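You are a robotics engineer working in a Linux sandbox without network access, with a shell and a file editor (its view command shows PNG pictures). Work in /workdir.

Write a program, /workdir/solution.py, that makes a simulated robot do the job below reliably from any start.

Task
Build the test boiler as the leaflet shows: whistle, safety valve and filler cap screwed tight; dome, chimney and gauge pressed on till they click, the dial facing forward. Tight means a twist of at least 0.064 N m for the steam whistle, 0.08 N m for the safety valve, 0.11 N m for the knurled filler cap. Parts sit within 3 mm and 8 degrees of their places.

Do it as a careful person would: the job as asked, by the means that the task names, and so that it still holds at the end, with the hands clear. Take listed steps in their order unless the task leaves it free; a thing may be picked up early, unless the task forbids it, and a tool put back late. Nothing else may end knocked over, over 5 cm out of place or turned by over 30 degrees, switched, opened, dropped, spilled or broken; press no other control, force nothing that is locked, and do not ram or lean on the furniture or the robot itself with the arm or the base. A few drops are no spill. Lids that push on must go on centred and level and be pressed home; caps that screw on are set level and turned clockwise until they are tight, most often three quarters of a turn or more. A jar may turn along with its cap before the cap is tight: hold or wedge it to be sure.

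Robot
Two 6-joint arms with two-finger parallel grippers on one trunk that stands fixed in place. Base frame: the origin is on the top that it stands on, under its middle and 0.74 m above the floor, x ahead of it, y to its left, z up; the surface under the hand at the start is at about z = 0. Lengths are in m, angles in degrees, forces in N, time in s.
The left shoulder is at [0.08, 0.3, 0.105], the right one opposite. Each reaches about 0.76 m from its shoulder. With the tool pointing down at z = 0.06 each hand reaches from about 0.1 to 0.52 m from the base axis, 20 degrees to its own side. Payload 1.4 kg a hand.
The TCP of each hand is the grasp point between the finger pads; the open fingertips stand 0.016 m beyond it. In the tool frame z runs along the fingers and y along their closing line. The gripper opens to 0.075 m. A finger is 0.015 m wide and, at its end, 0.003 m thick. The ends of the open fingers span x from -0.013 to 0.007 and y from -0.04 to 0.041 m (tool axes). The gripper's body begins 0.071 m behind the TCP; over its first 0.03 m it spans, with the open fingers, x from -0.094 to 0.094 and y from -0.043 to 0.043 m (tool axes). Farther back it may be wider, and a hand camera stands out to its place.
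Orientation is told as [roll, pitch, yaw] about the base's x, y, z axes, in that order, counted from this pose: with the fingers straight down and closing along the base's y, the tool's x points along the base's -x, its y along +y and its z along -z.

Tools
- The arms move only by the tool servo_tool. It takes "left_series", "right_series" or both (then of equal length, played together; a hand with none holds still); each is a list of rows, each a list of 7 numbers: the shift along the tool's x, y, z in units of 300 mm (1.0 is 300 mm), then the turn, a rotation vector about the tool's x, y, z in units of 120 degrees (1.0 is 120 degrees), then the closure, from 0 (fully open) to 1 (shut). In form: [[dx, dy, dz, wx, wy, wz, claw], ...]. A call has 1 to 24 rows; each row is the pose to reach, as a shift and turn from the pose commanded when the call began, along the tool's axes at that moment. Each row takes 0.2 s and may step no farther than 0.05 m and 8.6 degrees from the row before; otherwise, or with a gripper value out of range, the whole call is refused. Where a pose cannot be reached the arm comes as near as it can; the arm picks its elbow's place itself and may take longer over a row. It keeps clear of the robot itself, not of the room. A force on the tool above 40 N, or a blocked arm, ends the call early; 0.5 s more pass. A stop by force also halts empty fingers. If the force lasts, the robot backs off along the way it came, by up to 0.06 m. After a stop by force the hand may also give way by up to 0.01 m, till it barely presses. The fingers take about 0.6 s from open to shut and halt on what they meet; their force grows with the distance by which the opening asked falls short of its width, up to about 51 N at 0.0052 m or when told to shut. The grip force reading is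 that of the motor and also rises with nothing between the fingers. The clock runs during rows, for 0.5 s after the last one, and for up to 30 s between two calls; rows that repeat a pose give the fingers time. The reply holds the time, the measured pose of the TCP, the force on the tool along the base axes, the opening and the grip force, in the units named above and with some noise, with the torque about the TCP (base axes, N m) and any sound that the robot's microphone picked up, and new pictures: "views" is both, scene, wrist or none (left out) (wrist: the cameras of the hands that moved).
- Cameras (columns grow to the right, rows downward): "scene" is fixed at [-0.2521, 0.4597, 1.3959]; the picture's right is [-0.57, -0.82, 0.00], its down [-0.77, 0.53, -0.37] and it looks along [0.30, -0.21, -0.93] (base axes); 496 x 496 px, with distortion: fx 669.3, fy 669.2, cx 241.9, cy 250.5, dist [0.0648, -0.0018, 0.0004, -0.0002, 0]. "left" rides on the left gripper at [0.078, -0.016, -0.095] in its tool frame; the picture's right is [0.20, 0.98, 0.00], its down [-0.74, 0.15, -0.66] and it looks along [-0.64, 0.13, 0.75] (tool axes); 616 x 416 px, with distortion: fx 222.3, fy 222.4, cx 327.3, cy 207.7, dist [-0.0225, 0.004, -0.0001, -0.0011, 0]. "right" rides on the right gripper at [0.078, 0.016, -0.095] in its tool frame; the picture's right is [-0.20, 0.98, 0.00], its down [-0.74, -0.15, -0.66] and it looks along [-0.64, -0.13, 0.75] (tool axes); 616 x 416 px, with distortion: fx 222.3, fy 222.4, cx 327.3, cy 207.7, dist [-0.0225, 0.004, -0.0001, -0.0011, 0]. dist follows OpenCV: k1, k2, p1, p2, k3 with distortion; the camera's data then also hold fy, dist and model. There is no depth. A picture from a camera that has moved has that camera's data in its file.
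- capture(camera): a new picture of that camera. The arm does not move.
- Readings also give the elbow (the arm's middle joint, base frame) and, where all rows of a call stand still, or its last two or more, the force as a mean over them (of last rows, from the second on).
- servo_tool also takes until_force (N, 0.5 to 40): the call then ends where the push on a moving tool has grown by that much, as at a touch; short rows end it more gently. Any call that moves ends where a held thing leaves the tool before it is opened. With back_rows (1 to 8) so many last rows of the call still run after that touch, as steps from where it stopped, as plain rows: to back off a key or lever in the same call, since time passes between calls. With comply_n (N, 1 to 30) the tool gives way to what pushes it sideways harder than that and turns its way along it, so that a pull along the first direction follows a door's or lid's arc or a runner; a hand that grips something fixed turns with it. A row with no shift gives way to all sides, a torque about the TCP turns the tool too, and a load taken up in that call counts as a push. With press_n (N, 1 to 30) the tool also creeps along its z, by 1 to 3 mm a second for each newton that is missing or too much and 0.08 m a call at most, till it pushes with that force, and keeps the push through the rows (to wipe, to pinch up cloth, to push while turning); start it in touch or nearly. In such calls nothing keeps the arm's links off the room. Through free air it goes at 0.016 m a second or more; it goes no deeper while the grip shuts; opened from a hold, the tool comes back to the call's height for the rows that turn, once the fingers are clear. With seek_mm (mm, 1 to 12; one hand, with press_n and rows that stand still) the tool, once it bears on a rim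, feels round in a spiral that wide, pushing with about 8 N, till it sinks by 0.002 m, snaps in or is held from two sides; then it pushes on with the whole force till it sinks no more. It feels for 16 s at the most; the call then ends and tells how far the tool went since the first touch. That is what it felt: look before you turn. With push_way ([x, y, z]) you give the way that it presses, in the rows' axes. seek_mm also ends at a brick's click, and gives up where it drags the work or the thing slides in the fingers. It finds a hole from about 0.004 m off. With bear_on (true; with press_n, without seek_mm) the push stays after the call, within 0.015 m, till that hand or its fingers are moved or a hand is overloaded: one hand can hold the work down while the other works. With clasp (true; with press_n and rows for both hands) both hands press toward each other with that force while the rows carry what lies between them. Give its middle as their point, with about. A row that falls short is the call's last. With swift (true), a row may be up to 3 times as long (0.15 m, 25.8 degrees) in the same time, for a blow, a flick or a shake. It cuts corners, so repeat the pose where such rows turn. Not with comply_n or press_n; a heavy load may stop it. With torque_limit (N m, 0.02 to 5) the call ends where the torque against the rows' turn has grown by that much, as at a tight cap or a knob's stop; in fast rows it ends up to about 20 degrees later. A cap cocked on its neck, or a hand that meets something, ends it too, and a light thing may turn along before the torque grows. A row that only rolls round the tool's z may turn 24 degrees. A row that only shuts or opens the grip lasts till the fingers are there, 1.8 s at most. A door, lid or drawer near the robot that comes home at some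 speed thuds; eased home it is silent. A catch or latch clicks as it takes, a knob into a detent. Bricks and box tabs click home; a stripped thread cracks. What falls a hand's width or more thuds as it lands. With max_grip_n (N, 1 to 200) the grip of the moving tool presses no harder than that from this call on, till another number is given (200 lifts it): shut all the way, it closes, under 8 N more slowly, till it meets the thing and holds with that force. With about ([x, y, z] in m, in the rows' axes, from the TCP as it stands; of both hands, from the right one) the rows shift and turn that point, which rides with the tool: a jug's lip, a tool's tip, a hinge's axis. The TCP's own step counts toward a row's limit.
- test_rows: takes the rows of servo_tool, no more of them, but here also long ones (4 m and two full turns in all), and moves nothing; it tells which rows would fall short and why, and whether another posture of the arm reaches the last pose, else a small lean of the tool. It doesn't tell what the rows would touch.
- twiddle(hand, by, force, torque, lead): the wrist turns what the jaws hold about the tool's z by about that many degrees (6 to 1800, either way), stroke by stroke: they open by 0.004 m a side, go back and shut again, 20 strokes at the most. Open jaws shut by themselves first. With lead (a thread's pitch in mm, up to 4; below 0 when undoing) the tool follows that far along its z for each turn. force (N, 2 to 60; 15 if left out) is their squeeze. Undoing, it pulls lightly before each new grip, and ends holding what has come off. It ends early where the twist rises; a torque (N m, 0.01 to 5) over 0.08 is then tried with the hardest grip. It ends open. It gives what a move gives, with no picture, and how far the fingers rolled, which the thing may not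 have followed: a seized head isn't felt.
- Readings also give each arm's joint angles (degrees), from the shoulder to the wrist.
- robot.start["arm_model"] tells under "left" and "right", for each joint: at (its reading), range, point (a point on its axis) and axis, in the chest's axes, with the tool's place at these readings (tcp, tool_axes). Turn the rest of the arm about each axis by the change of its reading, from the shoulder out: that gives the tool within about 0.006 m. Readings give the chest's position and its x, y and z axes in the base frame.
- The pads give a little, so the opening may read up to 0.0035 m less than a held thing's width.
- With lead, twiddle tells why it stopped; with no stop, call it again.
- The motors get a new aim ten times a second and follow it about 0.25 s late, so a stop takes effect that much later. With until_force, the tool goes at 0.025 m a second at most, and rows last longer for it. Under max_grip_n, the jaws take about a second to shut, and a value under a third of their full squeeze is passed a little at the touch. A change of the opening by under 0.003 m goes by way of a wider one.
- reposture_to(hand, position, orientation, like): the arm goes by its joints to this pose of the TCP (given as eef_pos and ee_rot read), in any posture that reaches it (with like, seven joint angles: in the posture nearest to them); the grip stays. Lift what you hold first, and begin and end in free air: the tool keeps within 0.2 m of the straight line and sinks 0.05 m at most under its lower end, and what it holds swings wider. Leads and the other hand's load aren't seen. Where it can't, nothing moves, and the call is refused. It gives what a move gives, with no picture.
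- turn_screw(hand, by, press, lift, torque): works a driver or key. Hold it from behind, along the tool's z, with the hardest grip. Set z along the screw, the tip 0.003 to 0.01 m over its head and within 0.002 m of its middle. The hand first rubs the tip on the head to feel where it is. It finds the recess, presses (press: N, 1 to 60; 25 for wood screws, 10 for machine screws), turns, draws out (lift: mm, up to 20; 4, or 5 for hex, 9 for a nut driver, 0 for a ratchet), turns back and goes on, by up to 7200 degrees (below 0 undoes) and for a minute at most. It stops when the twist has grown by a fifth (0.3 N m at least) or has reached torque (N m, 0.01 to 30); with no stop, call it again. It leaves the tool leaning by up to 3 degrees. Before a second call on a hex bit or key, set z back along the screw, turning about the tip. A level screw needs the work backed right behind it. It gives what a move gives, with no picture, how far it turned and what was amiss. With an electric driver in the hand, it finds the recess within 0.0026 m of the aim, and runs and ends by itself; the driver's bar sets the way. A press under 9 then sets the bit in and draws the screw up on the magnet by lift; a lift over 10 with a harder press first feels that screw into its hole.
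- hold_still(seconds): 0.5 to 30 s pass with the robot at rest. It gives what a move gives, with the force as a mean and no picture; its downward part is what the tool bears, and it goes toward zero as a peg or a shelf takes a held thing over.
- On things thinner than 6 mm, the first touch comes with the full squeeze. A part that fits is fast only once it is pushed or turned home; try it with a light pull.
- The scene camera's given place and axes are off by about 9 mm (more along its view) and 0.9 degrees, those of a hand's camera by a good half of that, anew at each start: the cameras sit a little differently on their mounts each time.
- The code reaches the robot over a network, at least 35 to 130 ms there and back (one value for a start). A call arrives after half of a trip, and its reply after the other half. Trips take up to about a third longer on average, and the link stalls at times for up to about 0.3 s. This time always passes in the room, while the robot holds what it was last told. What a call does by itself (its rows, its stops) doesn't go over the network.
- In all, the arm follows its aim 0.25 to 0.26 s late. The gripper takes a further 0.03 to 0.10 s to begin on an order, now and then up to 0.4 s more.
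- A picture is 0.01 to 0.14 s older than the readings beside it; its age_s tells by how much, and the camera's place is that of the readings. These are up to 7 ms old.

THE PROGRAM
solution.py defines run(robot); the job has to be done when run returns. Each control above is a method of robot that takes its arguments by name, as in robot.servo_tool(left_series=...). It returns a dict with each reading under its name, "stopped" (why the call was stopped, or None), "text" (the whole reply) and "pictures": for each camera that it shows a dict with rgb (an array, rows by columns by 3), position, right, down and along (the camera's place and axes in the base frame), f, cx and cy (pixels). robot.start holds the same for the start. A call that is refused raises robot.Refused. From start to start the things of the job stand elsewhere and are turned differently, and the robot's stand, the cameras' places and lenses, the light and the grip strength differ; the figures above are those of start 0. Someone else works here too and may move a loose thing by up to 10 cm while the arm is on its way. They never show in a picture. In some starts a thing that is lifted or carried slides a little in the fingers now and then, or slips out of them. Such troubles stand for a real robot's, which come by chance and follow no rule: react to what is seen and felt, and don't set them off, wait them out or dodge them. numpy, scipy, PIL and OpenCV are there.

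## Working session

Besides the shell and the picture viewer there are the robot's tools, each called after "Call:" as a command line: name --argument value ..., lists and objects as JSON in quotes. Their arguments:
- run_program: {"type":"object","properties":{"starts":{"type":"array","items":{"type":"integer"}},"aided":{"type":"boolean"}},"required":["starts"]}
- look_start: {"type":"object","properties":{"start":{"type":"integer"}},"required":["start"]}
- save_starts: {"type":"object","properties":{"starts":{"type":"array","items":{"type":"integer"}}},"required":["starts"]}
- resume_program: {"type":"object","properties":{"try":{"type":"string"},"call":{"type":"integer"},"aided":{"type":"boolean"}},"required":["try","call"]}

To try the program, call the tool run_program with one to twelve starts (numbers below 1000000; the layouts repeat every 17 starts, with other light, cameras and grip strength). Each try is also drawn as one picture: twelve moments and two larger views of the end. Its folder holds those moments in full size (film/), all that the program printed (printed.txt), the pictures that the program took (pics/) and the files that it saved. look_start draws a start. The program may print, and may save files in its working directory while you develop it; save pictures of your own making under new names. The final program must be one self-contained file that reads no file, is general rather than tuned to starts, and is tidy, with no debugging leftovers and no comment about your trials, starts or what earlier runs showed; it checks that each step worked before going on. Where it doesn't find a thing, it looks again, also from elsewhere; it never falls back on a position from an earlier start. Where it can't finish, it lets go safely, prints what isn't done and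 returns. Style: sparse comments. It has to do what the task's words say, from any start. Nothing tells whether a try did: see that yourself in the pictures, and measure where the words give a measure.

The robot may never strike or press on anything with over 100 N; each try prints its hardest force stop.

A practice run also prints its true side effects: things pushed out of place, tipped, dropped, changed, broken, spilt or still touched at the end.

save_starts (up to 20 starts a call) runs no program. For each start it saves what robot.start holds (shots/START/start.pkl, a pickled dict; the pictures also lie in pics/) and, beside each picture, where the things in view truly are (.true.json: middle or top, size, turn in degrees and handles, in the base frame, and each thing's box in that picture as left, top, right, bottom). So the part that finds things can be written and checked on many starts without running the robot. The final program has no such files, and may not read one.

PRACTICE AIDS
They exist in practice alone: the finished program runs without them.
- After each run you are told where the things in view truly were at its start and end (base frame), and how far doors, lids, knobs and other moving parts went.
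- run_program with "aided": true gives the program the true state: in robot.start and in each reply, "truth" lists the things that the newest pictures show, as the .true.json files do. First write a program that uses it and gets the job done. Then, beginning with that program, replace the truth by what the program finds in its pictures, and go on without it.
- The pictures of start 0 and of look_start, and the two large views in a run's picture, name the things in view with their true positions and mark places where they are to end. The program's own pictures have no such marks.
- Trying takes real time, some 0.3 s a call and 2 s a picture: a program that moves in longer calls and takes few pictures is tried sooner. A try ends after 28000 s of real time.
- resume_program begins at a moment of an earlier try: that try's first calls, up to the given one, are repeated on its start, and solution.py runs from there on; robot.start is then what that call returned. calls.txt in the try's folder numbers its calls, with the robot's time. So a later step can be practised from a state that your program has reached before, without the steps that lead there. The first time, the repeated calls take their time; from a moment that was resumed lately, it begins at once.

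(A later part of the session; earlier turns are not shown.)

```bash
cd /workdir; cat src/d_*.py
```

```text
# ---------------------------------------------------------------- arms

FULL_GAP = 75 * MM
DRAG = np.array([.55, .9, 1.1, 1.1, 1., .95]) * DEG
STIFFNESS = np.array([80, 80, 80, 10, 10, 10])
BACKLASH, SPARE = .2 * DEG, 4 * DEG
FOLDED = np.array([0, -15, 65, 85, 90, 0]) * DEG
# Doubts on: joint offsets, sag, backlash, two terms of eccentricity, the base, the tool and a local remainder.
ARM_DOUBT = np.r_[[.03] * 6, [.08] * 6, [.003] * 6, [.008] * 12, spread(9, .5), spread(5, 1), spread(.7, .18)]
LOCAL = slice(42, 48)
# The left hand as balls (x, y, z, radius), for keeping clear of the robot itself.
BALLS = np.array([[85, -20, -142, 17], [-34, -5, -177, 33], [-53, 25, -59, 39], [-69, -40, -66, 25], [4, 41, -1, 3],
                  [3, -38, 3, 5], [-4, 52, -62, 14], [-8, -40, -57, 24]]) * MM
MAST = (np.array([.021, 0, 0]), np.array([-.072, 0, .3]), .032)
SELF_MARGIN = 10 * MM
# Below this row a hand's camera sees only the gripper.
LAST_ROW = 305


def gap_to_rod(points, a, b):
    t = np.clip((points - a) @ (b - a) / ((b - a) @ (b - a)), 0, 1)
    return norm(points - a - t[:, None] * (b - a))


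class Chain:
    def __init__(self, start, name):
        model, chest = start['arm_model'][name], np.array(start['chest position'])
        self.real = norm(np.array(model['axis'])) > .5
        self.zero, self.limits = (np.array(model[key])[self.real] * DEG for key in ('at', 'range'))
        self.points = np.array(model['point'])[self.real] + chest
        self.axes = unit(np.array(model['axis'])[self.real])
        self.tool = pose(Rotation.from_matrix(np.array(model['tool_axes']).T).as_matrix(), model['tcp'] + chest)

    def links(self, q):
        T, frames = EYE, []
        for point, axis, angle in zip(self.points, self.axes, q - self.zero):
            R = cv2.Rodrigues(axis * angle)[0]
            T = T @ pose(R, point - R @ point)
            frames.append(T)
        return np.array(frames)

    def rods(self, q):
        """Foot, upper arm, forearm and hand, each as two ends and a radius."""
        frames, foot = self.links(q), self.points[0] * [1, 1, 0]
        joints = [apply(frames[k], self.points[k + 1]) for k in range(3)] + [(frames[-1] @ self.tool)[:3, 3]]
        return [(foot + [0, -.073, .042], foot + [0, .073, .042], .045), *zip(joints, joints[1:], (.05, .05, .08))]

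    def forward(self, q):
        """The tool's pose and its Jacobian along the tool's own axes."""
        frames = self.links(q)
        T = frames[-1] @ self.tool
        axes = np.einsum('nij,nj->ni', frames[:, :3, :3], self.axes)
        levers = T[:3, 3] - np.einsum('nij,nj->ni', frames[:, :3, :3], self.points) - frames[:, :3, 3]
        return T, np.c_[np.cross(axes, levers) @ T[:3, :3], axes @ T[:3, :3]].T

    def inverse(self, goal, q, margin=0.):
        """Joint angles near q that reach the goal, or None."""
        low, high = (self.limits + [margin, -margin]).T
        scale, last = np.array([1, 1, 1, .2, .2, .2]), np.inf
        for _ in range(40):
            T, J = self.forward(q)
            error, J = between(T, goal) * scale, J * scale[:, None]
            if norm(error) < 1e-5 and (low <= q).all() and (q <= high).all():
                return q
            if abs(norm(error) - last) < 1e-3 * norm(error):
                break
            last = norm(error)
            step = np.linalg.solve(J.T @ J + 1e-5 * np.eye(6), J.T @ error)
            q = np.clip(q + step * min(1, .4 / (abs(step).max() + 1e-12)), low, high)
        return None


class Arm:
    """One arm with its hand and camera. `pose` is where the tool truly is, as far as the filter knows."""

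    def __init__(self, robot, world, name):
        self.robot, self.world, self.name = robot, world, name
        self.chain, self.outward = Chain(robot.start, name), 1 if name == 'left' else -1
        self.errors = np.zeros(len(ARM_DOUBT))
        self.slot = world.enter(self, ARM_DOUBT)
        self.q = np.array(robot.start[name + '_joint angles'])[self.chain.real] * DEG
        self.slack, self.way, self.drag = np.zeros(6), np.zeros(6), DRAG.copy()
        self.drag_cov = np.tile(np.diag([.1, .2]) ** 2 * DEG ** 2, (6, 1, 1))
        self.load, self.held, self.push, self.astray, self.heard = None, 0., np.zeros(3), False, []
        self.fixtures = [MAST, *Chain(robot.start, 'right' if name == 'left' else 'left').rods(FOLDED)]
        self.read(robot.start)
        self.aim, self.opening = self.q.copy(), self.gap
        picture = Picture(robot.start['pictures'][name], LAST_ROW)
        self.camera = Thing(world, 'camera', inv(self.chain.forward(self.q)[0]) @ picture.given, spread(5, .35), self)
        self.view = View(self.camera, picture)
        raised = (self.stance(0, reach, height, lean * DEG)
                  for reach in (.15, .2, .27, .36) for height, lean in ((.1, 0), (.15, 0), (.19, 15), (.24, 30)))
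        self.cruising = [q for q in map(self.posture, raised) if q is not None]

    def read(self, reply):
        R = Rotation.from_euler('xyz', reply[self.name + '_ee_rot'], degrees=True).as_matrix()
        rough = np.array(reply[self.name + '_joint angles'])[self.chain.real] * DEG
        T, J = self.chain.forward(rough)
        weight = 1 / spread(.04, .04)
        miss = between(T, pose(R, reply[self.name + '_eef_pos']) @ DOWN)
        rows = np.vstack([J * weight[:, None], np.eye(6) / (.15 * DEG)])
        q = rough + np.linalg.lstsq(rows, np.r_[miss * weight, np.zeros(6)], rcond=None)[0]
        self.drift(norm(q - self.q))
        self.reply, self.q, self.gap = reply, q, reply[self.name + '_finger_gap']
        self.force, self.moment = (np.array(reply[self.name + key]) for key in ('_wrist_force', '_moment'))
        self.listen(reply)

    def listen(self, reply):
        for line in reply.get('text', '').splitlines():
            if line.startswith('heard'):
                self.heard += re.findall('snap|click|pop|crack|thud', line)

    def drift(self, travel):
        """The local remainder of the arm's error fades as the joints move."""
        keep = np.exp(-travel / (50 * DEG))
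        i = np.arange(self.slot.start, self.slot.stop)[LOCAL]
        self.errors = np.r_[self.errors[:LOCAL.start], keep * self.errors[LOCAL]]
        self.world.cov[i] *= keep
        self.world.cov[:, i] *= keep
        self.world.cov[i, i] += (1 - keep ** 2) * ARM_DOUBT[LOCAL] ** 2

    def imagine(self, q, slack):
        """Takes the arm to stand otherwise, without moving it, and tells how it stood."""
        before = self.q, self.slack
        self.drift(norm(q - self.q))
        self.q, self.slack = q, slack
        return before

    def nudge(self, error):
        self.errors = self.errors + error

    def causes(self, q, slack):
        T, J = self.chain.forward(q)
        up = T[2, :3]
        return np.array([np.ones(6), up @ J[:3] + np.cross([-.044, 0, -.15], up) @ J[3:], slack, np.sin(q), np.cos(q)])

    def bent(self, q, slack):
        T, J = self.chain.forward(q + (self.errors[:30].reshape(5, 6) * self.causes(q, slack)).sum(0))
        return twist(self.errors[30:36]) @ T @ twist(self.errors[36:42] + self.errors[LOCAL]), J

    @property
    def pose(self):
        return self.bent(self.q, self.slack)[0]

    def jacobian(self):
        T, J = self.bent(self.q, self.slack)
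        A = np.zeros((6, len(self.world.cov)))
        A[:, self.slot] = np.hstack([*(J * c for c in self.causes(self.q, self.slack)), adjoint(inv(T)), np.eye(6), np.eye(6)])
        return A

    def own_room(self, q):
        """How far the hand is from the robot itself."""
        balls = apply(self.chain.forward(q)[0], BALLS[:, :3] * [1, self.outward, 1])
        return min((gap_to_rod(balls, a, b) - r - BALLS[:, 3]).min() for a, b, r in self.chain.rods(q)[:2] + self.fixtures)

    def spare(self, q):
        return np.minimum(q - self.chain.limits[:, 0], self.chain.limits[:, 1] - q).min()

    def solve(self, goal, q, slack=None, margin=1.5 * DEG):
        """Joint readings near q at which the tool truly is at the goal, or None."""
        for leeway in (-10 * DEG, -10 * DEG, margin):
            flaw = inv(self.bent(q, self.slack if slack is None else slack)[0]) @ self.chain.forward(q)[0]
            q = self.chain.inverse(goal @ flaw, q, leeway)
            if q is None:
                break
        return q

    def posture(self, goal, spare=SPARE):
        """Joint readings for a goal anywhere, with some travel to spare, or None."""
        away = goal[:3, 3] + [-.044, 0, -.15] @ goal[:3, :3].T - self.chain.points[0]
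        bearing = np.arctan2(away[1], away[0])
        side = np.sign(self.chain.axes[0, 2])
        q = np.array([side * bearing, 10 * DEG, 110 * DEG, 60 * DEG, 90 * DEG, side * wrap(bearing - heading(goal))])
        return self.solve(goal, q, np.zeros(6), spare) if abs(q[5]) < 135 * DEG and norm(away) < .62 else None

    def need(self, goal, near=None):
        q = self.solve(goal, self.q if near is None else near, np.zeros(6))
        if q is None:
            raise Trouble(f'the {self.name} arm cannot reach its goal')
        return q

    def line(self, goals, pace=1.):
        """Joint path along straight lines through the goals; it may cut corners that are out of reach."""
        here, path = self.pose, [self.q]
        for goal in goals:
            step = between(here, goal)
            count = int(max(norm(step[:3]) / .03, norm(step[3:]) / (6 * DEG)) / pace) + 1
            for k in range(1, count + 1):
                q = self.solve(here @ twist(step * k / count), path[-1])
                path += [] if q is None else [q]
            here = goal
        if q is None:
            raise Trouble(f'the {self.name} arm cannot reach its goal')
        return path[1:]

    def series(self, aims):
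        origin, claw = self.chain.forward(self.aim)[0], float(np.clip(1 - self.opening / FULL_GAP, 0, 1))
        rows = [np.zeros(6)]
        for aim in aims:
            row = between(origin, self.chain.forward(aim)[0])
            if norm(row[3:] - rows[-1][3:]) > np.pi:
                row[3:] -= 2 * np.pi * unit(row[3:])
            rows.append(row)
        return {self.name + '_series': [[*map(float, row / spread(300, 120)), claw] for row in rows[1:]]}

    def allows(self, path):
        """Asks the robot whether it would follow the path without meeting itself."""
        pick = np.unique(np.linspace(0, len(path) - 1, 24).round().astype(int))
        return 'fall short:' not in self.robot.test_rows(**self.series([path[i] for i in pick]))['text']

    def send(self, aims, **options):
        """Plays joint aims as rows, cut into allowed steps and calls."""
        rows, waiting = [self.aim], [np.clip(aim, *(self.chain.limits + [.3 * DEG, -.3 * DEG]).T) for aim in aims]
        while waiting:
            step = between(self.chain.forward(rows[-1])[0], self.chain.forward(waiting[0])[0])
            if norm(step[:3]) < .048 and norm(step[3:]) < 8.3 * DEG:
                rows.append(waiting.pop(0))
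            else:
                waiting.insert(0, (rows[-1] + waiting[0]) / 2)
        while len(rows) > 1:
            turned = np.cumsum(abs(np.diff(rows[:25], axis=0)).sum(1))
            count = 24 if np.ptp(rows[:25], axis=0).sum() < 2 else max(1, int((turned < 2).sum()))
            try:
                self.read(self.robot.servo_tool(**self.series(rows[1:count + 1]), **options))
            except self.robot.Refused as refusal:
                raise Trouble(f'a move was refused ({refusal})')
            rows = rows[min(count, len(rows) - 1):]
            self.aim, stop = rows[0], self.reply['stopped'] or ''
            halted = stop or 'as far as the arm can' in self.reply['text']
            if halted:
                self.lose_aim()
                dbg(self, 'STOP', extra(self.reply))  #DBG
            if self.load and (self.gap < self.held - 5 * MM or 'left the tool' in stop):
                raise Slipped(f'the {self.load.name} has slipped out of the fingers')
            if halted:
                raise Stopped(f'the {self.name} arm was stopped')

    def lose_aim(self):
        self.aim, self.astray = self.q.copy(), True
        self.drag_cov[:, 0, :] = self.drag_cov[:, :, 0] = 0
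        self.drag_cov[:, 0, 0] = (3 * self.drag) ** 2

    def strain(self, q):
        """How far the joints must be led to give the force `push` at the load."""
        if not self.push.any():
            return np.zeros(6)
        T, J = self.bent(q, self.slack)
        force, point = self.push @ T[:3, :3], apply(self.load.local, self.load.shape.bounds.mean(0))
        return (force @ J[:3] + np.cross(point, force) @ J[3:]) / STIFFNESS

    def drive(self, path, rest=2, free=True):
        """Follows a joint path, leading each joint by its friction; free moves also teach that friction."""
        q, slack, aims = self.q, self.slack, []
        lead, way = .6 * np.clip(self.aim - self.strain(q) - q, -self.drag, self.drag), np.zeros(6)
        for target in path:
            moving = abs(target - q) > .02 * DEG
            way = np.where(moving, np.sign(target - q), way)
            lead = np.where(moving, way * self.drag, lead)
            slack = np.clip(slack + (target - q) * moving / BACKLASH, -1, 1)
            q = np.where(moving, target, q)
            aims.append(q + lead + self.strain(q))
        before = self.q
        self.send(aims + aims[-1:] * rest)
        self.slack = np.clip(self.slack + (self.q - before) / BACKLASH, -1, 1) if len(path) == 1 else slack
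        if free:
            self.learn(way, way != 0, norm(self.q - before), .25 * DEG)

    def learn(self, way, moved, travel, noise):
        """Updates each joint's friction, and the aim that the motors are taken to hold."""
        self.aim, lag = self.aim.copy(), self.aim - self.strain(self.q) - self.q
        for j, cov in enumerate(self.drag_cov):
            cov += np.eye(2) * (.025 * DEG + .002 * travel) ** 2
            if moved[j]:
                h = np.array([1, -way[j]])
                gain = cov @ h / (h @ cov @ h + noise ** 2)
                offset, more = gain * (way[j] * self.drag[j] - lag[j])
                self.aim[j] += offset
                self.drag[j] = np.clip(self.drag[j] + more, .5 * DRAG[j], 2 * DRAG[j])
                cov -= np.outer(gain, h @ cov)

    def dither(self, q):
        """Rocks the joints about q with a fading swing, which leaves them there in spite of their friction."""
        J = self.chain.forward(q)[1]
        sways = [np.array([1, a, b, c, d, 1]) * self.drag for a in (1, -1) for b in (1, -1) for c in (1, -1) for d in (1, -1)]
        sway = min(sways, key=lambda s: norm(J[:3] @ s) - 2 * min(SELF_MARGIN, *(self.own_room(q + k * s) for k in (1.7, -1.7))))
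        swings = np.repeat(np.linspace(1.7, .3, 11) * (-1) ** np.arange(11), 2)
        middle = q + self.strain(q)
        self.send([middle + swing * sway for swing in swings] + [middle])
        self.slack, self.astray = np.zeros(6), False
        self.learn(np.zeros(6), np.ones(6), 0, .07 * DEG)

    def follow(self, path, free=True):
        last = path[-2] if len(path) > 1 else self.q
        if abs(path[-1] - last).max() > 1.5 * DEG:
            path = [*path[:-1], last + .8 * (path[-1] - last), path[-1]]
        self.drive(path, free=free)

    def move(self, *goals, pace=1., free=True):
        self.follow(self.line(goals, pace), free)

    def miss(self, goal):
        error = between(self.pose, goal)
        return max(norm(error[:3]), norm(error[3:]) * .06)

    def settle(self, goal, within):
        if self.miss(goal) > 3 * MM:
            self.move(goal)
        for slack in (1, 1.5):
            if self.miss(goal) > slack * within:
                self.dither(self.need(goal))

    def bear_down(self, force):
        """Presses the load straight down with this force beyond the joints' friction."""
        self.push = np.array([0, 0, -force])
        strain = self.strain(self.q)
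        aim = self.q + strain + self.drag * np.clip(strain / (.3 * DEG), -1, 1)
        self.send(list(np.linspace(self.aim, aim, 6)[1:]) + [aim] * 2)

    def relax(self):
        self.push = np.zeros(3)
        self.send([(self.aim + self.q) / 2, self.q])

    def grip(self, opening, force=200):
        self.opening = opening
        self.send([self.aim] * 3, max_grip_n=force)

    def fingers(self):
        return Shape(finger_solids(self.gap / MM))

    def calibrate(self):
        """Finds the camera's place on the hand from the fingers in its picture."""
        fingers = Thing(self.world, 'fingers', EYE, spread(.1, .05), self)
        fingers.shape = self.fingers()
        return self.world.spot(self.view, fingers)

    def look(self, *things):
        """Takes a picture and fits these things in it, the largest first."""
        reply = self.robot.capture(camera=self.name)
        self.listen(reply)
        picture = Picture(reply['pictures'][self.name], LAST_ROW)
        self.view = View(self.camera, picture, [(self.fingers(), inv(self.camera.local))])
        return [self.world.spot(self.view, thing) for thing in things]

    def orient(self, thing):
        """Finds which way a fitting's hexagon faces in the last picture."""
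        start, yaws, scores = thing.local, np.arange(6) * 10 * DEG, []
        for yaw in yaws:
            thing.local = start @ turn(z=yaw)
            scores.append(self.world.match(self.view, thing).score)
        thing.local = start
        thing.spin(np.angle(np.exp(6j * yaws) @ scores) / 6)
        dbg(self, 'orient', np.array(scores), vec(between(start, thing.local))[5])  #DBG

    def stance(self, bearing, reach, height, lean=0., roll=0.):
        """A tool pose over the table, told from the arm's foot; with lean the fingers point outward."""
        place = shift(*self.chain.points[0, :2]) @ turn(z=bearing) @ shift(reach, 0, height)
        return place @ turn(y=-lean) @ turn(z=roll) @ DOWN
```

```bash
cd /workdir; cat src/e_*.py src/f_*.py
```

```text
# ---------------------------------------------------------------- free space

PALM = np.vstack([skin([box('', (-94, 40), (-43, 43), (-71, -130)), box('', (40, 96), (-43, 43), (-78, -130))], 16),
                  skin([cone('', 60, (-160, -290), (-44, 0), sides=8)], 50)])
WAY_MARGIN = 16 * MM
SIDESTEPS = [twist(sign * step) for step in np.diag(spread((5, 2, 5), 3))[:5] for sign in (1, -1)]


class Space:
    """The room that a hand has, at one opening and with what it carries, among the things as they now stand."""

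    def __init__(self, arm, gap, load=None, without=()):
        self.arm = arm
        self.cloud = np.vstack([skin(finger_solids(gap / MM), 7), PALM])
        if load:
            self.cloud = np.vstack([self.cloud, apply(load.local, load.hull.points[::4])])
        self.blocks = [(t.hull, inv(t.pose)) for t in arm.world.things.values() if t is not load and t not in without]
        self.rims = (20 if load else 5) * MM

    def room_at(self, T):
        cloud = apply(T, self.cloud)
        low = cloud[:, 2].min()
        room = min(max(low - self.rims, min(low, 5 * MM)), .04)
        for hull, back in self.blocks:
            points = apply(back, cloud)
            near = ((points > hull.bounds[0] - room) & (points < hull.bounds[1] + room)).all(1)
            if near.any():
                room = min(room, hull.distance(points[near]).min())
        return room

    def leg(self, a, b):
        step = between(self.arm.chain.forward(a)[0], self.arm.chain.forward(b)[0])
        count = int(max(norm(step[:3]) / .025, norm(step[3:]) / (6 * DEG), abs(b - a).max() / (6 * DEG))) + 1
        return [a + (b - a) * k / count for k in range(1, count + 1)]

    def passable(self, path, ends):
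        """Near its ends a way may be as tight as they are; farther off it must keep the full margin."""
        for q in path:
            T = self.arm.bent(q, np.zeros(6))[0]
            far = [norm(T[:3, 3] - at) for at, _, _ in ends]
            if self.arm.own_room(q) < min(SELF_MARGIN, *(own + .05 * d - MM for d, (_, _, own) in zip(far, ends))):
                return False
            if self.room_at(T) < min(WAY_MARGIN, *(room + .15 * d - MM for d, (_, room, _) in zip(far, ends))):
                return False
        return True

    def end(self, q):
        T = self.arm.bent(q, np.zeros(6))[0]
        return T[:3, 3], self.room_at(T), self.arm.own_room(q)

    def exit(self, start, q, wanted=20 * MM):
        """Tool poses that lead from a tight place out to free room, straight up if that will do, and the joints there."""
        least, own = min(self.room_at(start), 4 * MM) - MM, min(self.arm.own_room(q), SELF_MARGIN) - MM
        spare = min(SPARE, self.arm.spare(q) - .3 * DEG)
        queue, seen, best, best_room = [(0., 0, [start], q)], set(), ([start], q), -np.inf
        while queue and len(seen) < 600 and best_room < wanted:
            _, _, path, q = heapq.heappop(queue)
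            T = path[-1]
            key = tuple((between(start, T) / spread((3, 1.5, 3), 2)).round())
            if key in seen:
                continue
            seen.add(key)
            room = self.room_at(T)
            q = self.arm.solve(T, q, np.zeros(6), spare) if room > least else None
            if q is None or self.arm.own_room(q) < own:
                continue
            if room > best_room + .5 * MM:
                best, best_room = (path, q), room
            for k, U in enumerate([above(T, 5 * MM)] + [T @ step for step in SIDESTEPS]):
                aside = norm((U - start)[:2, 3]) + .06 * norm(between(start, U)[3:])
                heapq.heappush(queue, (.3 * aside - U[2, 3] - 2 * room, 20 * len(seen) + k, path + [U], q))
        return best

    def route(self, goal, straight=True):
        """A clear joint path from where the arm is, straight or by way of raised postures."""
        arm, start = self.arm, self.arm.q
        ends, known = [self.end(start), self.end(goal)], {}

        def clear(a, b):
            key = a.tobytes() + b.tobytes()
            if key not in known:
                known[key] = self.passable([a + (b - a) * t for t in fractions(2 * len(self.leg(a, b)))], ends)
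            return known[key]

        def raised(t):
            middle = start + (goal - start) * t
            return [np.r_[middle[0], q[1:5], middle[5]] for q in arm.cruising]

        ways = [[]] * straight + [[v] for t in (0, .25, .5, .75, 1) for v in raised(t)]
        ways += [[v, w] for v in raised(0) for w in raised(1)]
        ways.sort(key=lambda way: norm(np.diff([start, *way, goal], axis=0) * [1, 1, 1, .6, .6, .3]).sum())
        for way in ways:
            legs = list(zip([start, *way], [*way, goal]))
            if all(clear(a, b) for a, b in legs):
                path = [q for a, b in legs for q in self.leg(a, b) + [b]][:-1]
                if arm.allows(path):
                    return path
        raise Trouble(f'the {arm.name} arm finds no way to its goal')


def fractions(count):
    """Even steps from 0 to 1, in an order that meets an obstacle early."""
    return sorted(np.arange(1, count + 1) / count, key=lambda t: (t * count * .618034) % 1)


# ---------------------------------------------------------------- the parts and how to hold them

FINGER_TIP = 16 * MM
ALL_ROUND = range(0, 360, 15)
TURNS = 4


def above(T, height):
    return shift(z=height) @ T


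def level(T):
    return shift(*T[:3, 3]) @ turn(z=heading(T))


class Side:
    """A way to close the jaws on a part: their yaw, its width there, and whether they set it upright and turn it."""

    def __init__(self, yaw, width, rights=True, turns=True):
        self.yaw, self.width, self.rights = yaw * DEG, width * MM, rights
        self.play = spread((ANY, .3, ANY), (.4 if rights else ANY, ANY, .4 if turns else ANY))


class Foot:
    """The half size of a part that lies between lips, how far inside them to aim, and the pitch that clears the far one."""

    def __init__(self, half, leeway, pitch):
        self.half, self.leeway, self.pitch = np.array(half) * MM, np.array(leeway) * MM, pitch


class Part:
    """Where a part belongs, how deep it engages, and the ways to hold it."""

    def __init__(self, name, base, seat, depth, hold, sides, spins, leans=(0, 10, -10, 20, -20, 30), banks=(0,),
                 bite=7, force=200, weight=0., torque=None, pitch=0., clicks=False, foot=None):
        self.name, self.base, self.seat, self.depth = name, base, shift(*np.array(seat) * MM), depth * MM
        self.spins, self.force, self.weight, self.torque, self.clicks = spins, force, weight, torque, clicks
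        self.round, self.release = len(spins) > 2, (10 if torque else 7) * MM
        self.tilts = sorted(((lean, bank) for lean in leans for bank in banks), key=norm)
        self.hold, self.bite, self.sides, self.foot = hold, bite * MM, sides, foot
        self.lead, self.thread = pitch * MM / (2 * np.pi), TURNS * pitch * MM
        self.free = 8 * MM - self.thread if torque else 5 * MM

    def contact(self, side, bank):
        return shift(z=self.hold * MM) @ turn(z=side.yaw) @ turn(x=bank * DEG) @ DOWN

    def grasp(self, contact, lean=0):
        return contact @ turn(y=lean * DEG) @ shift(z=self.bite - FINGER_TIP)


def both(yaw, width, **more):
    return [Side(yaw, width, **more), Side(yaw + 180, width, **more)]


def fitting(name, hold, width, **more):
    sides = [Side(yaw, width, turns=False) for yaw in ALL_ROUND]
    return Part(name, 'barrel', (STUDS[name][0], 0, BUSH_Z), STUDS[name][2], hold, sides, ALL_ROUND, **more)


PARTS = [
    Part('burner', 'firebox', (WORKS_X, 0, PLATE_Z), 4.6, 16, both(90, 54) + both(0, 30), (0, 180), force=25,
         foot=Foot((27, 15), (3, 3), 5)),
    Part('barrel', 'firebox', (WORKS_X, 0, CRADLE_Z), 6.8, AXIS_Z, both(0, 56, rights=False), (0,), (0, 10, -10, 20, -20),
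         (0, 10, -10, 18, -18), bite=11, weight=6., foot=Foot((86, 22), (7, 4), 3)),
    fitting('whistle', 24, 12, torque=.064, pitch=1.),
    fitting('valve', 24, 14, torque=.08, pitch=1.25),
    fitting('cap', 16, 21.3, torque=.11, pitch=1.5, force=40),
    fitting('dome', 14.5, 29.6, clicks=True),
    fitting('chimney', 22, 21.6, clicks=True),
    Part('gauge', 'firebox', (*POST_AT, COLLAR_Z), 8, 29.1, both(0, 12) + both(90, 31, rights=False), (0,),
         banks=(0, 12, -12, 24, -24, 30, -30), bite=5, clicks=True)]


class Plan:
    def __init__(self, arm, side, contact, grasp, spin):
        self.arm, self.side, self.contact, self.grasp, self.spin = arm, side, contact, grasp, spin


def ease(space, goals, enough, spare=SPARE):
    """From 0 to 1, how freely the hand stands at all of the goals; 0 if it cannot."""
    worst = 1.
    for goal in goals:
        q = space.arm.posture(goal, spare)
        if q is None:
            return 0.
        limits = space.arm.chain.limits
        worst = min(worst, (space.arm.own_room(q) - SELF_MARGIN) / .02, (space.room_at(goal) - 1.5 * MM) / enough,
                    min(q[5] - limits[5, 0], limits[5, 1] - q[5]) / (25 * DEG))
        if worst < -.2:
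            return 0.
    return worst if worst > .1 else .1 * np.exp(10 * (worst - .1))


def opening_for(width):
    return min(width + 18 * MM, FULL_GAP)


def choose(arms, part, thing, seat):
    """The easiest way to take the thing and set it on the seat with one grasp, or None."""
    best, best_value, spaces = None, 0., {}

    def space(arm, gap, *without):
        key = arm.name, gap
        if key not in spaces:
            spaces[key] = Space(arm, gap, without=[thing])
        return spaces[key]

    for lean, bank in part.tilts:
        worth = 1 / (1 + np.hypot(lean, bank) / 25)
        for arm in arms:
            setting = {}
            for side in part.sides:
                if bank and side.rights:
                    continue
                contact, width = part.contact(side, bank), side.width
                grasp = part.grasp(contact, lean)
                if worth <= best_value:
                    return best
                at = level(thing.pose) @ grasp
                taking = ease(space(arm, opening_for(width)), [at, above(at, 15 * MM)], 8 * MM)
                if taking * worth <= best_value:
                    continue
                for spin in part.spins:
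                    goal = seat @ turn(z=spin * DEG) @ grasp
                    key = round(heading(goal) / DEG) % 360 if part.round else (spin, side)
                    if key not in setting:
                        goals = [above(goal, part.depth + 6 * MM), goal]
                        goals += [seat @ turn(z=(spin + t) * DEG) @ part.grasp(contact) for t in (-25, 25) if part.torque]
                        setting[key] = ease(space(arm, width + part.release), goals, 2 * MM if part.name == 'burner' else 6 * MM)
                    straight = 1 - .1 * abs(wrap(heading(goal) - bearing(arm, goal))) - .03 * abs(wrap(heading(at) - bearing(arm, at)))
                    value = min(taking, setting[key]) * worth * straight
                    if value > best_value:
                        best, best_value = Plan(arm, side, contact, grasp, spin * DEG), value
    return best


def bearing(arm, T):
    return np.arctan2(*(T[:3, 3] - arm.chain.points[0])[1::-1])
```

```bash
cd /workdir; cat src/h_*.py
```

```text
# ---------------------------------------------------------------- one part, from where it stands to its seat

# Where to try next after landing on the rim, along the tool's x and y: the camera is least sure along x.
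PROBES = np.array([(0, 0), (0, 0), (1, 0), (-1, 0), (0, 1), (0, -1), (1.9, .6), (-1.9, -.6), (.6, -1.9), (-.6, 1.9),
                   (1.5, -1.4), (-1.5, 1.4)]) * MM
SLIDE = spread((4, .15, 4.5), (.3, 4.5, .5))
SHOVE = spread((8, 8, .3), (.1, .1, 8))
PRESS = 16


class Step:
    def __init__(self, job, part, plan):
        self.job, self.world, self.part = job, job.world, part
        self.thing, self.base = job.things[part.name], job.things[part.base]
        self.arm, self.grasp, self.contact, self.spin = plan.arm, plan.grasp, plan.contact, plan.spin
        self.side, self.width = plan.side, plan.side.width
        self.home, self.tilt, self.reviewed, self.turned = job.homes[part.name], EYE, False, 0.

    def seat(self):
        return self.base.pose @ self.part.seat @ turn(z=self.spin)

    def target(self, height, aside=(0, 0)):
        """The tool's pose that puts the held thing this high over its seat."""
        tool = above(self.seat(), height) @ self.tilt @ inv(self.thing.local)
        return shift(*(level(tool)[:2, :2] @ aside)) @ tool

    def offset(self):
        return between(self.seat(), self.thing.pose)

    def photograph(self):
        """Takes a picture; the first one at a place also shows whether anything there has been moved."""
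        self.arm.look()
        if not self.reviewed:
            self.reviewed = True
            self.job.review(self.arm.view)

    def look(self):
        self.photograph()
        fits = [self.world.spot(self.arm.view, thing) for thing in (*self.job.works, self.thing)]
        dbg(self, 'look', fs(fits), 'off', vec(self.offset()), tru(self), 'hand', vec(untwist(self.thing.local @ self.grasp)) if self.arm.load else '')  #DBG
        if fits[0].shown > .6 and not fits[0].good:
            self.job.works[0].lost = True
            raise Trouble('the firebox is not where it was')
        if self.arm.load and not fits[-1].good:
            raise Trouble(f'the {self.part.name} has shifted in the fingers')
        return fits

    def approach(self, goal, look):
        """Enters a tight place by the way that leads out of it, correcting by sight."""
        arm, start = self.arm, goal()
        q = arm.posture(start, 1.5 * DEG)
        if q is None or arm.own_room(q) < 0:
            raise Trouble(f'the {arm.name} arm cannot reach its goal')
        space = Space(arm, arm.gap, arm.load)
        way, q = space.exit(start, q)
        self.job.travel(arm, q)
        for stretch in (way[-2:2:-1], way[2::-1]):
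            if stretch:
                look()
                arm.move(*(goal() @ inv(start) @ T for T in stretch))

    # ---- taking

    def taking(self):
        return level(self.thing.pose) @ self.grasp

    def sight(self):
        self.photograph()
        before = self.thing.pose
        fit = self.world.spot(self.arm.view, self.thing)
        dbg(self, 'sight', fs([fit]), vec(between(self.arm.pose, self.taking())), tru(self))  #DBG
        self.thing.lost = not fit.good
        if not fit.good or fit.jolted and norm((self.thing.pose - before)[:2, 3]) > 6 * MM:
            raise Trouble(f'the {self.part.name} is not where it was')

    def fetch(self):
        arm, thing = self.arm, self.thing
        arm.grip(opening_for(self.width))
        thing.jolt = doubts(SHOVE)
        self.approach(self.taking, self.sight)
        self.sight()
        if self.part.torque:
            self.orient()
        if arm.miss(self.taking()) > 1.5 * MM:
            arm.settle(self.taking(), 1.5 * MM)
            self.sight()
        arm.grip(0, self.part.force)
        if abs(arm.gap - self.width) > 5 * MM:
            arm.grip(opening_for(self.width))
            thing.lost = True
            raise Trouble(f'the {self.part.name} is not between the fingers')
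        if thing.parent is None:
            self.home = level(thing.pose)
        thing.attach(arm)
        arm.load, arm.held, thing.jolt = thing, arm.gap, None
        thing.loosen(np.where(self.side.play < ANY, spread(3, 2.5), spread(.3, .5)), self.contact)
        self.world.assume(arm, thing, inv(self.grasp) @ self.contact, self.side.play, self.contact)
        fits = arm.look(thing)
        dbg(self, 'held', fs(fits), vec(untwist(thing.local @ self.grasp)), tru(self), 'swell %.3f' % thing.swell.value)  #DBG
        thing.jolt = doubts(SLIDE + spread(0, (0 if self.side.rights else 2, 0, 0)), self.contact)
        thing.steady, self.reviewed = True, False
        arm.push = np.array([0, 0, self.part.weight])
        self.job.leave(arm)
        fits = arm.look(thing)
        dbg(self, 'lifted', fs(fits), vec(untwist(thing.local @ self.grasp)), tru(self))  #DBG
        if fits[0].jolted:
            self.job.leave(arm)

    def orient(self):
        before = self.thing.local
        self.arm.orient(self.thing)
        change = inv(self.thing.local) @ before
        self.grasp, self.contact = change @ self.grasp, change @ self.contact
        self.spin -= heading(change)

    def release(self, parent, opening):
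        arm, thing = self.arm, self.thing
        thing.attach(parent)
        thing.loosen(spread(.5, .7))
        thing.jolt, thing.steady, arm.load = doubts(spread(3, 3)), False, None
        if arm.push.any():
            arm.push = np.zeros(3)
            arm.drive([arm.q], free=False)
        arm.grip(min(opening, FULL_GAP))

    def let_go(self):
        self.release(self.base, self.width + self.part.release)
        self.thing.ground = 'wood'

    def put_back(self):
        arm, thing = self.arm, self.thing
        self.job.leave(arm)
        self.approach(lambda: above(self.home, 5 * MM) @ inv(thing.local), lambda: arm.look(thing))
        arm.push = np.zeros(3)
        arm.move(above(self.home, -3 * MM) @ inv(thing.local), pace=.1, free=False)
        self.release(None, opening_for(self.width))
        thing.forget(self.home, spread((4, 4, 1), (.1, .1, 4)))
        thing.ground = 'tray'

    def fix(self):
        """Takes in that the part sits in its seat."""
        self.thing.jolt = None
        self.thing.forget(self.part.seat @ turn(z=self.spin), spread((.4, .4, .15), (.1, .1, .2)), self.base)

    # ---- finding the seat

    def give_way(self):
        """Tilts the part a little on its seat where the wrist would be at the end of its travel."""
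        axis = inv(self.seat())[:3, :3] @ turn(z=bearing(self.arm, self.target(0)))[:3, 1]
        for angle in (0, 1.5, -1.5, 3, -3, 4.5, -4.5):
            self.tilt = twist(np.r_[0, 0, 0, axis * angle * DEG])
            if all(self.arm.posture(self.target(height), 2.5 * DEG) is not None for height in (0, self.part.depth + 6 * MM)):
                dbg(self, 'tilt', angle) if angle else 0  #DBG
                return
        raise Trouble(f'the {self.arm.name} arm cannot reach the seat')

    def bring(self):
        self.give_way()
        self.approach(lambda: self.target(self.part.depth + 6 * MM), self.look)
        self.look()
        if Space(self.arm, self.arm.gap, without=[self.thing]).room_at(self.target(0)) < 0:
            raise Trouble(f'the hand has no room to set the {self.part.name}')

    def align(self, joints, within):
        """Brings the held thing to where these joint angles would have it."""
        arm = self.arm
        for _ in range(3):
            if arm.miss(arm.bent(joints(), np.zeros(6))[0]) > 3 * MM:
                arm.follow([joints()], free=False)
            arm.dither(joints())
            self.look()
            off = between(self.thing.pose, arm.bent(joints(), np.zeros(6))[0] @ self.thing.local)
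            dbg(self, 'align', vec(off))  #DBG
            if norm(off[:2]) < within:
                return

    def dip(self, aside, over, within):
        """Lowers the part on to the seat's rim by the shoulder alone, so that no other joint's friction turns it aside."""
        arm = self.arm
        self.give_way()

        def lever(q):
            T, J = arm.bent(q, arm.slack)
            return T[2, :3] @ (J[:3, 1] + np.cross(J[3:, 1], self.thing.local[:3, 3]))

        def joints(height):
            q = arm.need(self.target(self.part.depth, aside))
            return q + np.eye(6)[1] * height / lever(q)

        self.align(lambda: joints(over), within)
        fall = joints(-5.5 * MM - 3 * lever(arm.q) ** 2 / STIFFNESS[1]) - joints(max(over, self.offset()[2] - self.part.depth))
        arm.drive([arm.q + fall * k / 6 for k in range(1, 7)], free=False)
        dbg(self, 'dipped', np.array(aside) / MM, vec(self.offset()), arm.reply[arm.name + '_eef_pos'], arm.heard)  #DBG
        arm.look()  #DBG
        dbg(self, 'true', tru(self))  #DBG
        return self.offset()[2] - self.part.depth

    def lift(self, height):
        self.arm.move(above(self.arm.pose, height - self.offset()[2]), pace=.2, free=False)

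    def touch_rim(self, give):
        """Takes in that the part stands on the rim: the touch tells the depth that one camera cannot."""
        self.thing.loosen_depth(self.arm.camera)
        rim = above(self.part.seat @ turn(z=self.spin), self.part.depth - give)
        self.world.assume(self.base, self.thing, rim, spread((ANY, ANY, .4), ANY))
        dbg(self, 'sounded', vec(self.offset()), tru(self))  #DBG

    def sound(self):
        """Stands the part on the rim beside its seat, and tells the joint angles there."""
        for _ in range(2):
            felt = self.dip(np.array([4, 4] if self.part.foot else [0, 4.5]) * MM, 5 * MM, 1.2 * MM)
            self.touch_rim(.5 * MM)
            touch = self.arm.q
            self.lift(self.part.depth + 4 * MM)
            if abs(felt) < 4 * MM:
                break
        return touch

    def sunk(self, touch):
        """How far the held thing is below where it was at these joint angles."""
        return (self.arm.bent(touch, self.arm.slack)[0] @ self.thing.local)[2, 3] - self.thing.pose[2, 3]

    def enter(self):
        """Lowers the fitting till it sinks farther than where it stood on the top of its stud."""
        self.bring()
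        touches = [self.sound()]
        for aside in PROBES:
            self.dip(aside, 3 * MM, .4 * MM)
            dbg(self, 'sunk', np.array([self.sunk(t) for t in touches]) / MM)  #DBG
            if max(map(self.sunk, touches)) > .45 * self.part.free:
                return
            touches.append(self.arm.q)
            self.lift(self.part.depth + 3 * MM)
        raise Trouble(f'the {self.part.name} does not go on its stud')

    # ---- parts that lie in their seats

    def tipped(self, corner, roll, pitch, height, inside):
        """The tool's pose with one corner of the foot lowest, at these fractions of the lips' height and the leeway."""
        foot = self.part.foot
        pivot = shift(*corner * foot.half)
        tilt = pivot @ turn(x=-corner[1] * roll * DEG) @ turn(y=corner[0] * pitch * foot.pitch * DEG) @ inv(pivot)
        return self.seat() @ shift(*(-corner * inside * foot.leeway), height * self.part.depth) @ tilt @ inv(self.thing.local)

    def tip_in(self):
        """Puts a corner in first and slides it to the lips, which then guide the rest."""
        arm, space = self.arm, Space(self.arm, self.arm.gap, without=[self.thing])
        ways = [(np.array([x, y]), roll) for x in (1, -1) for y in (1, -1) for roll in (10, 7)]
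        corner, roll = max(ways, key=lambda way: way[1] * ease(space, [self.tipped(*way, 1, z, 1) for z in (.3, 2.3)], 6 * MM))
        dbg(self, 'corner', corner, roll)  #DBG
        if self.part.weight:
            self.approach(lambda: self.tipped(corner, roll, 1, 2, 1), self.look)
        else:
            arm.move(self.tipped(corner, roll, 1, 1.6, 1), pace=.4, free=False)
        self.look()
        arm.move(*(self.tipped(corner, roll, 1, z, 1) for z in (1.3, .4)), pace=.1, free=False)
        dbg(self, 'corner in', vec(self.offset()))  #DBG
        arm.move(*(self.tipped(corner, roll, pitch, .4, (-1, 1)) for pitch in (1, 0)), pace=.07, free=False)
        dbg(self, 'edge in', vec(self.offset()))  #DBG
        arm.move(self.tipped(corner, roll, 0, .4, (0, -.8)), pace=.07, free=False)
        dbg(self, 'side', vec(self.offset()))  #DBG
        arm.push[:2] = self.part.weight / 2 * corner[1] * self.seat()[:2, 1]
        arm.move(*(self.tipped(corner, 0, 0, z, (0, -.4)) for z in (.3, -.15)), pace=.1, free=False)
        dbg(self, 'level', vec(self.offset()))  #DBG
        arm.push[:2] = 0
        arm.move(self.target(-1.5 * MM), pace=.1, free=False)

    def lies_home(self):
        off = self.offset()
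        return (abs(off[:2]) < self.part.foot.leeway + 2 * MM).all() and \
            off[2] + abs(off[[4, 3]]) @ self.part.foot.half < .65 * self.part.depth

    def lay(self):
        for _ in range(3):
            if not self.part.weight:
                self.bring()
                self.sound()
            self.tip_in()
            self.look()
            if self.lies_home():
                break
            self.lift(self.part.depth + 6 * MM)
        else:
            raise Trouble(f'the {self.part.name} does not go into its seat')
        self.let_go()
        self.job.leave(self.arm)
        self.fix()
        self.thing.jolt = doubts(spread(3, 4))
        fit = self.look()[-1]
        if not fit.good or fit.jolted and not self.lies_home():
            self.thing.lost = not fit.good
            raise Trouble(f'the {self.part.name} does not lie in its seat')
        self.thing.jolt = None

    # ---- fittings that screw on

    def astride(self, yaw):
        """The tool's pose around the fitting as it stands on its stud."""
        return self.base.pose @ self.part.seat @ shift(z=self.proud()) @ turn(z=yaw) @ self.grasp

    def proud(self):
        return max(self.part.thread - self.turned * self.part.lead, 0)

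    def sweep(self, margin):
        """The ends of the widest stroke that leaves the hand this much room, or as much as it has at the start."""
        arm, space = self.arm, Space(self.arm, self.width + self.part.release, without=[self.thing])

        def room(yaw):
            goals = [above(self.astride(yaw), height - self.proud()) for height in (0, 5 * MM)]
            joints = [arm.posture(goal, 3 * DEG) for goal in goals]
            if any(q is None for q in joints):
                return -np.inf
            return min(*map(space.room_at, goals), *(arm.own_room(q) - SELF_MARGIN for q in joints))

        ends, margin = [self.spin, self.spin], min(margin, room(self.spin) - .5 * MM)
        for _ in range(14):
            for k, step in enumerate((-10 * DEG, 10 * DEG)):
                if ends[1] - ends[0] < 155 * DEG and room(ends[k] + 1.5 * step) > margin:
                    ends[k] += step
        if ends[1] - ends[0] < 25 * DEG:
            raise Trouble(f'the hand has no room to turn the {self.part.name}')
        return ends

    def stroke(self, angle):
        """Turns the fitting clockwise about its stud and tells the twist that is left at the end."""
        axis, start = self.base.pose @ self.part.seat, self.arm.pose
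        turns = np.linspace(0, -angle, int(angle / (7.5 * DEG)) + 2)[1:]
        self.arm.move(*(axis @ shift(z=t * self.part.lead) @ turn(z=t) @ inv(axis) @ start for t in turns), pace=1.3, free=False)
        self.turned += angle
        return self.arm.moment[2]

    def tighten(self, low, high):
        """Turns stroke by stroke, till the fingers have twice slipped on it with ample twist."""
        arm, yaw, twists, firm = self.arm, self.spin, [], 0
        dbg(self, 'sweep', round(low / DEG), round(yaw / DEG), round(high / DEG))  #DBG
        while firm < 2:
            if self.turned > 2 * TURNS * 2 * np.pi:
                raise Trouble(f'the {self.part.name} does not come tight')
            if not arm.load:
                self.thing.local = self.part.seat @ shift(z=self.proud())
                wanted = 0 if firm else TURNS * 2 * np.pi - self.turned
                start, yaw = yaw, min(low + max(wanted, 0) + 45 * DEG, high)
                arm.move(*map(self.astride, np.linspace(start, yaw, int(abs(yaw - start) / (7.5 * DEG)) + 2)[1:]), pace=1.3)
                if len(twists) in (0, 1, 2, 5):
                    fits = arm.look(*self.job.works)
                    dbg(self, 'back', fs(fits), vec(between(arm.pose, self.astride(yaw))), tru(self))  #DBG
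                arm.settle(self.astride(yaw), 2 * MM)
                arm.grip(0, self.part.force)
                if abs(arm.gap - self.width) > 5 * MM:
                    arm.grip(self.width + self.part.release)
                    self.thing.lost = True
                    raise Trouble(f'the {self.part.name} has come off its stud')
            twists.append(self.stroke(yaw - low))
            yaw = low
            firm = firm + 1 if twists[-1] - min(np.median(twists[:5]), .08) > 1.35 * self.part.torque else 0
            dbg(self, 'stroke', round(self.turned / DEG), arm.moment, ((arm.aim - arm.q) / DEG).round(2)[5], firm, extra(arm.reply))  #DBG
            self.let_go() if arm.load else arm.grip(self.width + self.part.release)

    def screw(self):
        arm = self.arm
        self.enter()
        arm.move(self.target(self.part.thread - 1.5 * MM), pace=.06, free=False)
        square = norm(between(self.thing.local @ self.part.grasp(self.contact), EYE) / spread(4, 6)) < 1
        self.grasp = self.part.grasp(self.contact)
        ends = self.sweep(6 * MM)
        if not square or self.spin - ends[0] < 15 * DEG:
            self.let_go()
        for margin in (9 * MM, 12 * MM, None):
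            try:
                self.tighten(*ends)
                break
            except (Stopped, Slipped):
                self.let_go() if arm.load else arm.grip(self.width + self.part.release)
                self.job.leave(arm)
                if margin is None:
                    raise Hopeless(f'the {self.part.name} cannot be turned home')
                self.approach(lambda: self.astride(self.spin), lambda: arm.look(*self.job.works))
                ends = self.sweep(margin)
        self.fix()
        self.job.leave(arm)

    # ---- fittings that click on

    def clicked(self):
        sounds = [sound for sound in self.arm.heard if sound in ('snap', 'click', 'pop')]
        return bool(sounds) and sounds[-1] != 'pop'

    def press(self):
        arm = self.arm
        self.bring()
        arm.heard.clear()
        for k, aside in enumerate(PROBES * (1.2 if self.part.name == 'gauge' else 1.8)):
            self.dip(aside, 3 * MM, .7 * MM)
            for _ in range(3):
                height, home = self.offset()[2], self.clicked()
                arm.bear_down(PRESS)
                dbg(self, 'press', vec(self.offset()), arm.moment, arm.heard)  #DBG
                if home or height - self.offset()[2] < MM:
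                    break
            arm.relax()
            if self.clicked():
                break
            if k < 2 and self.offset()[2] > .45 * self.part.depth:
                self.touch_rim(.8 * MM)
            self.lift(self.part.depth + 3 * MM)
        else:
            raise Trouble(f'the {self.part.name} does not click')
        self.let_go()
        self.fix()
        self.job.leave(arm)
        self.thing.loosen(spread(0, (0, 0, 4)))
        self.look()
        if not self.clicked() or self.thing.period and abs(self.offset()[5]) > 6 * DEG:
            raise Trouble(f'the {self.part.name} does not sit as it should')

    def carry_out(self):
        self.fetch()
        save(self.arm.robot, (self.job, self), self.thing.name + '_held')  #DBG
        if self.part.torque:
            self.screw()
        elif self.part.clicks:
            self.press()
        else:
            self.lay()
        self.arm.look()  #DBG
        truly(self.arm.robot, self.thing.name, self.base.name)  #DBG
```

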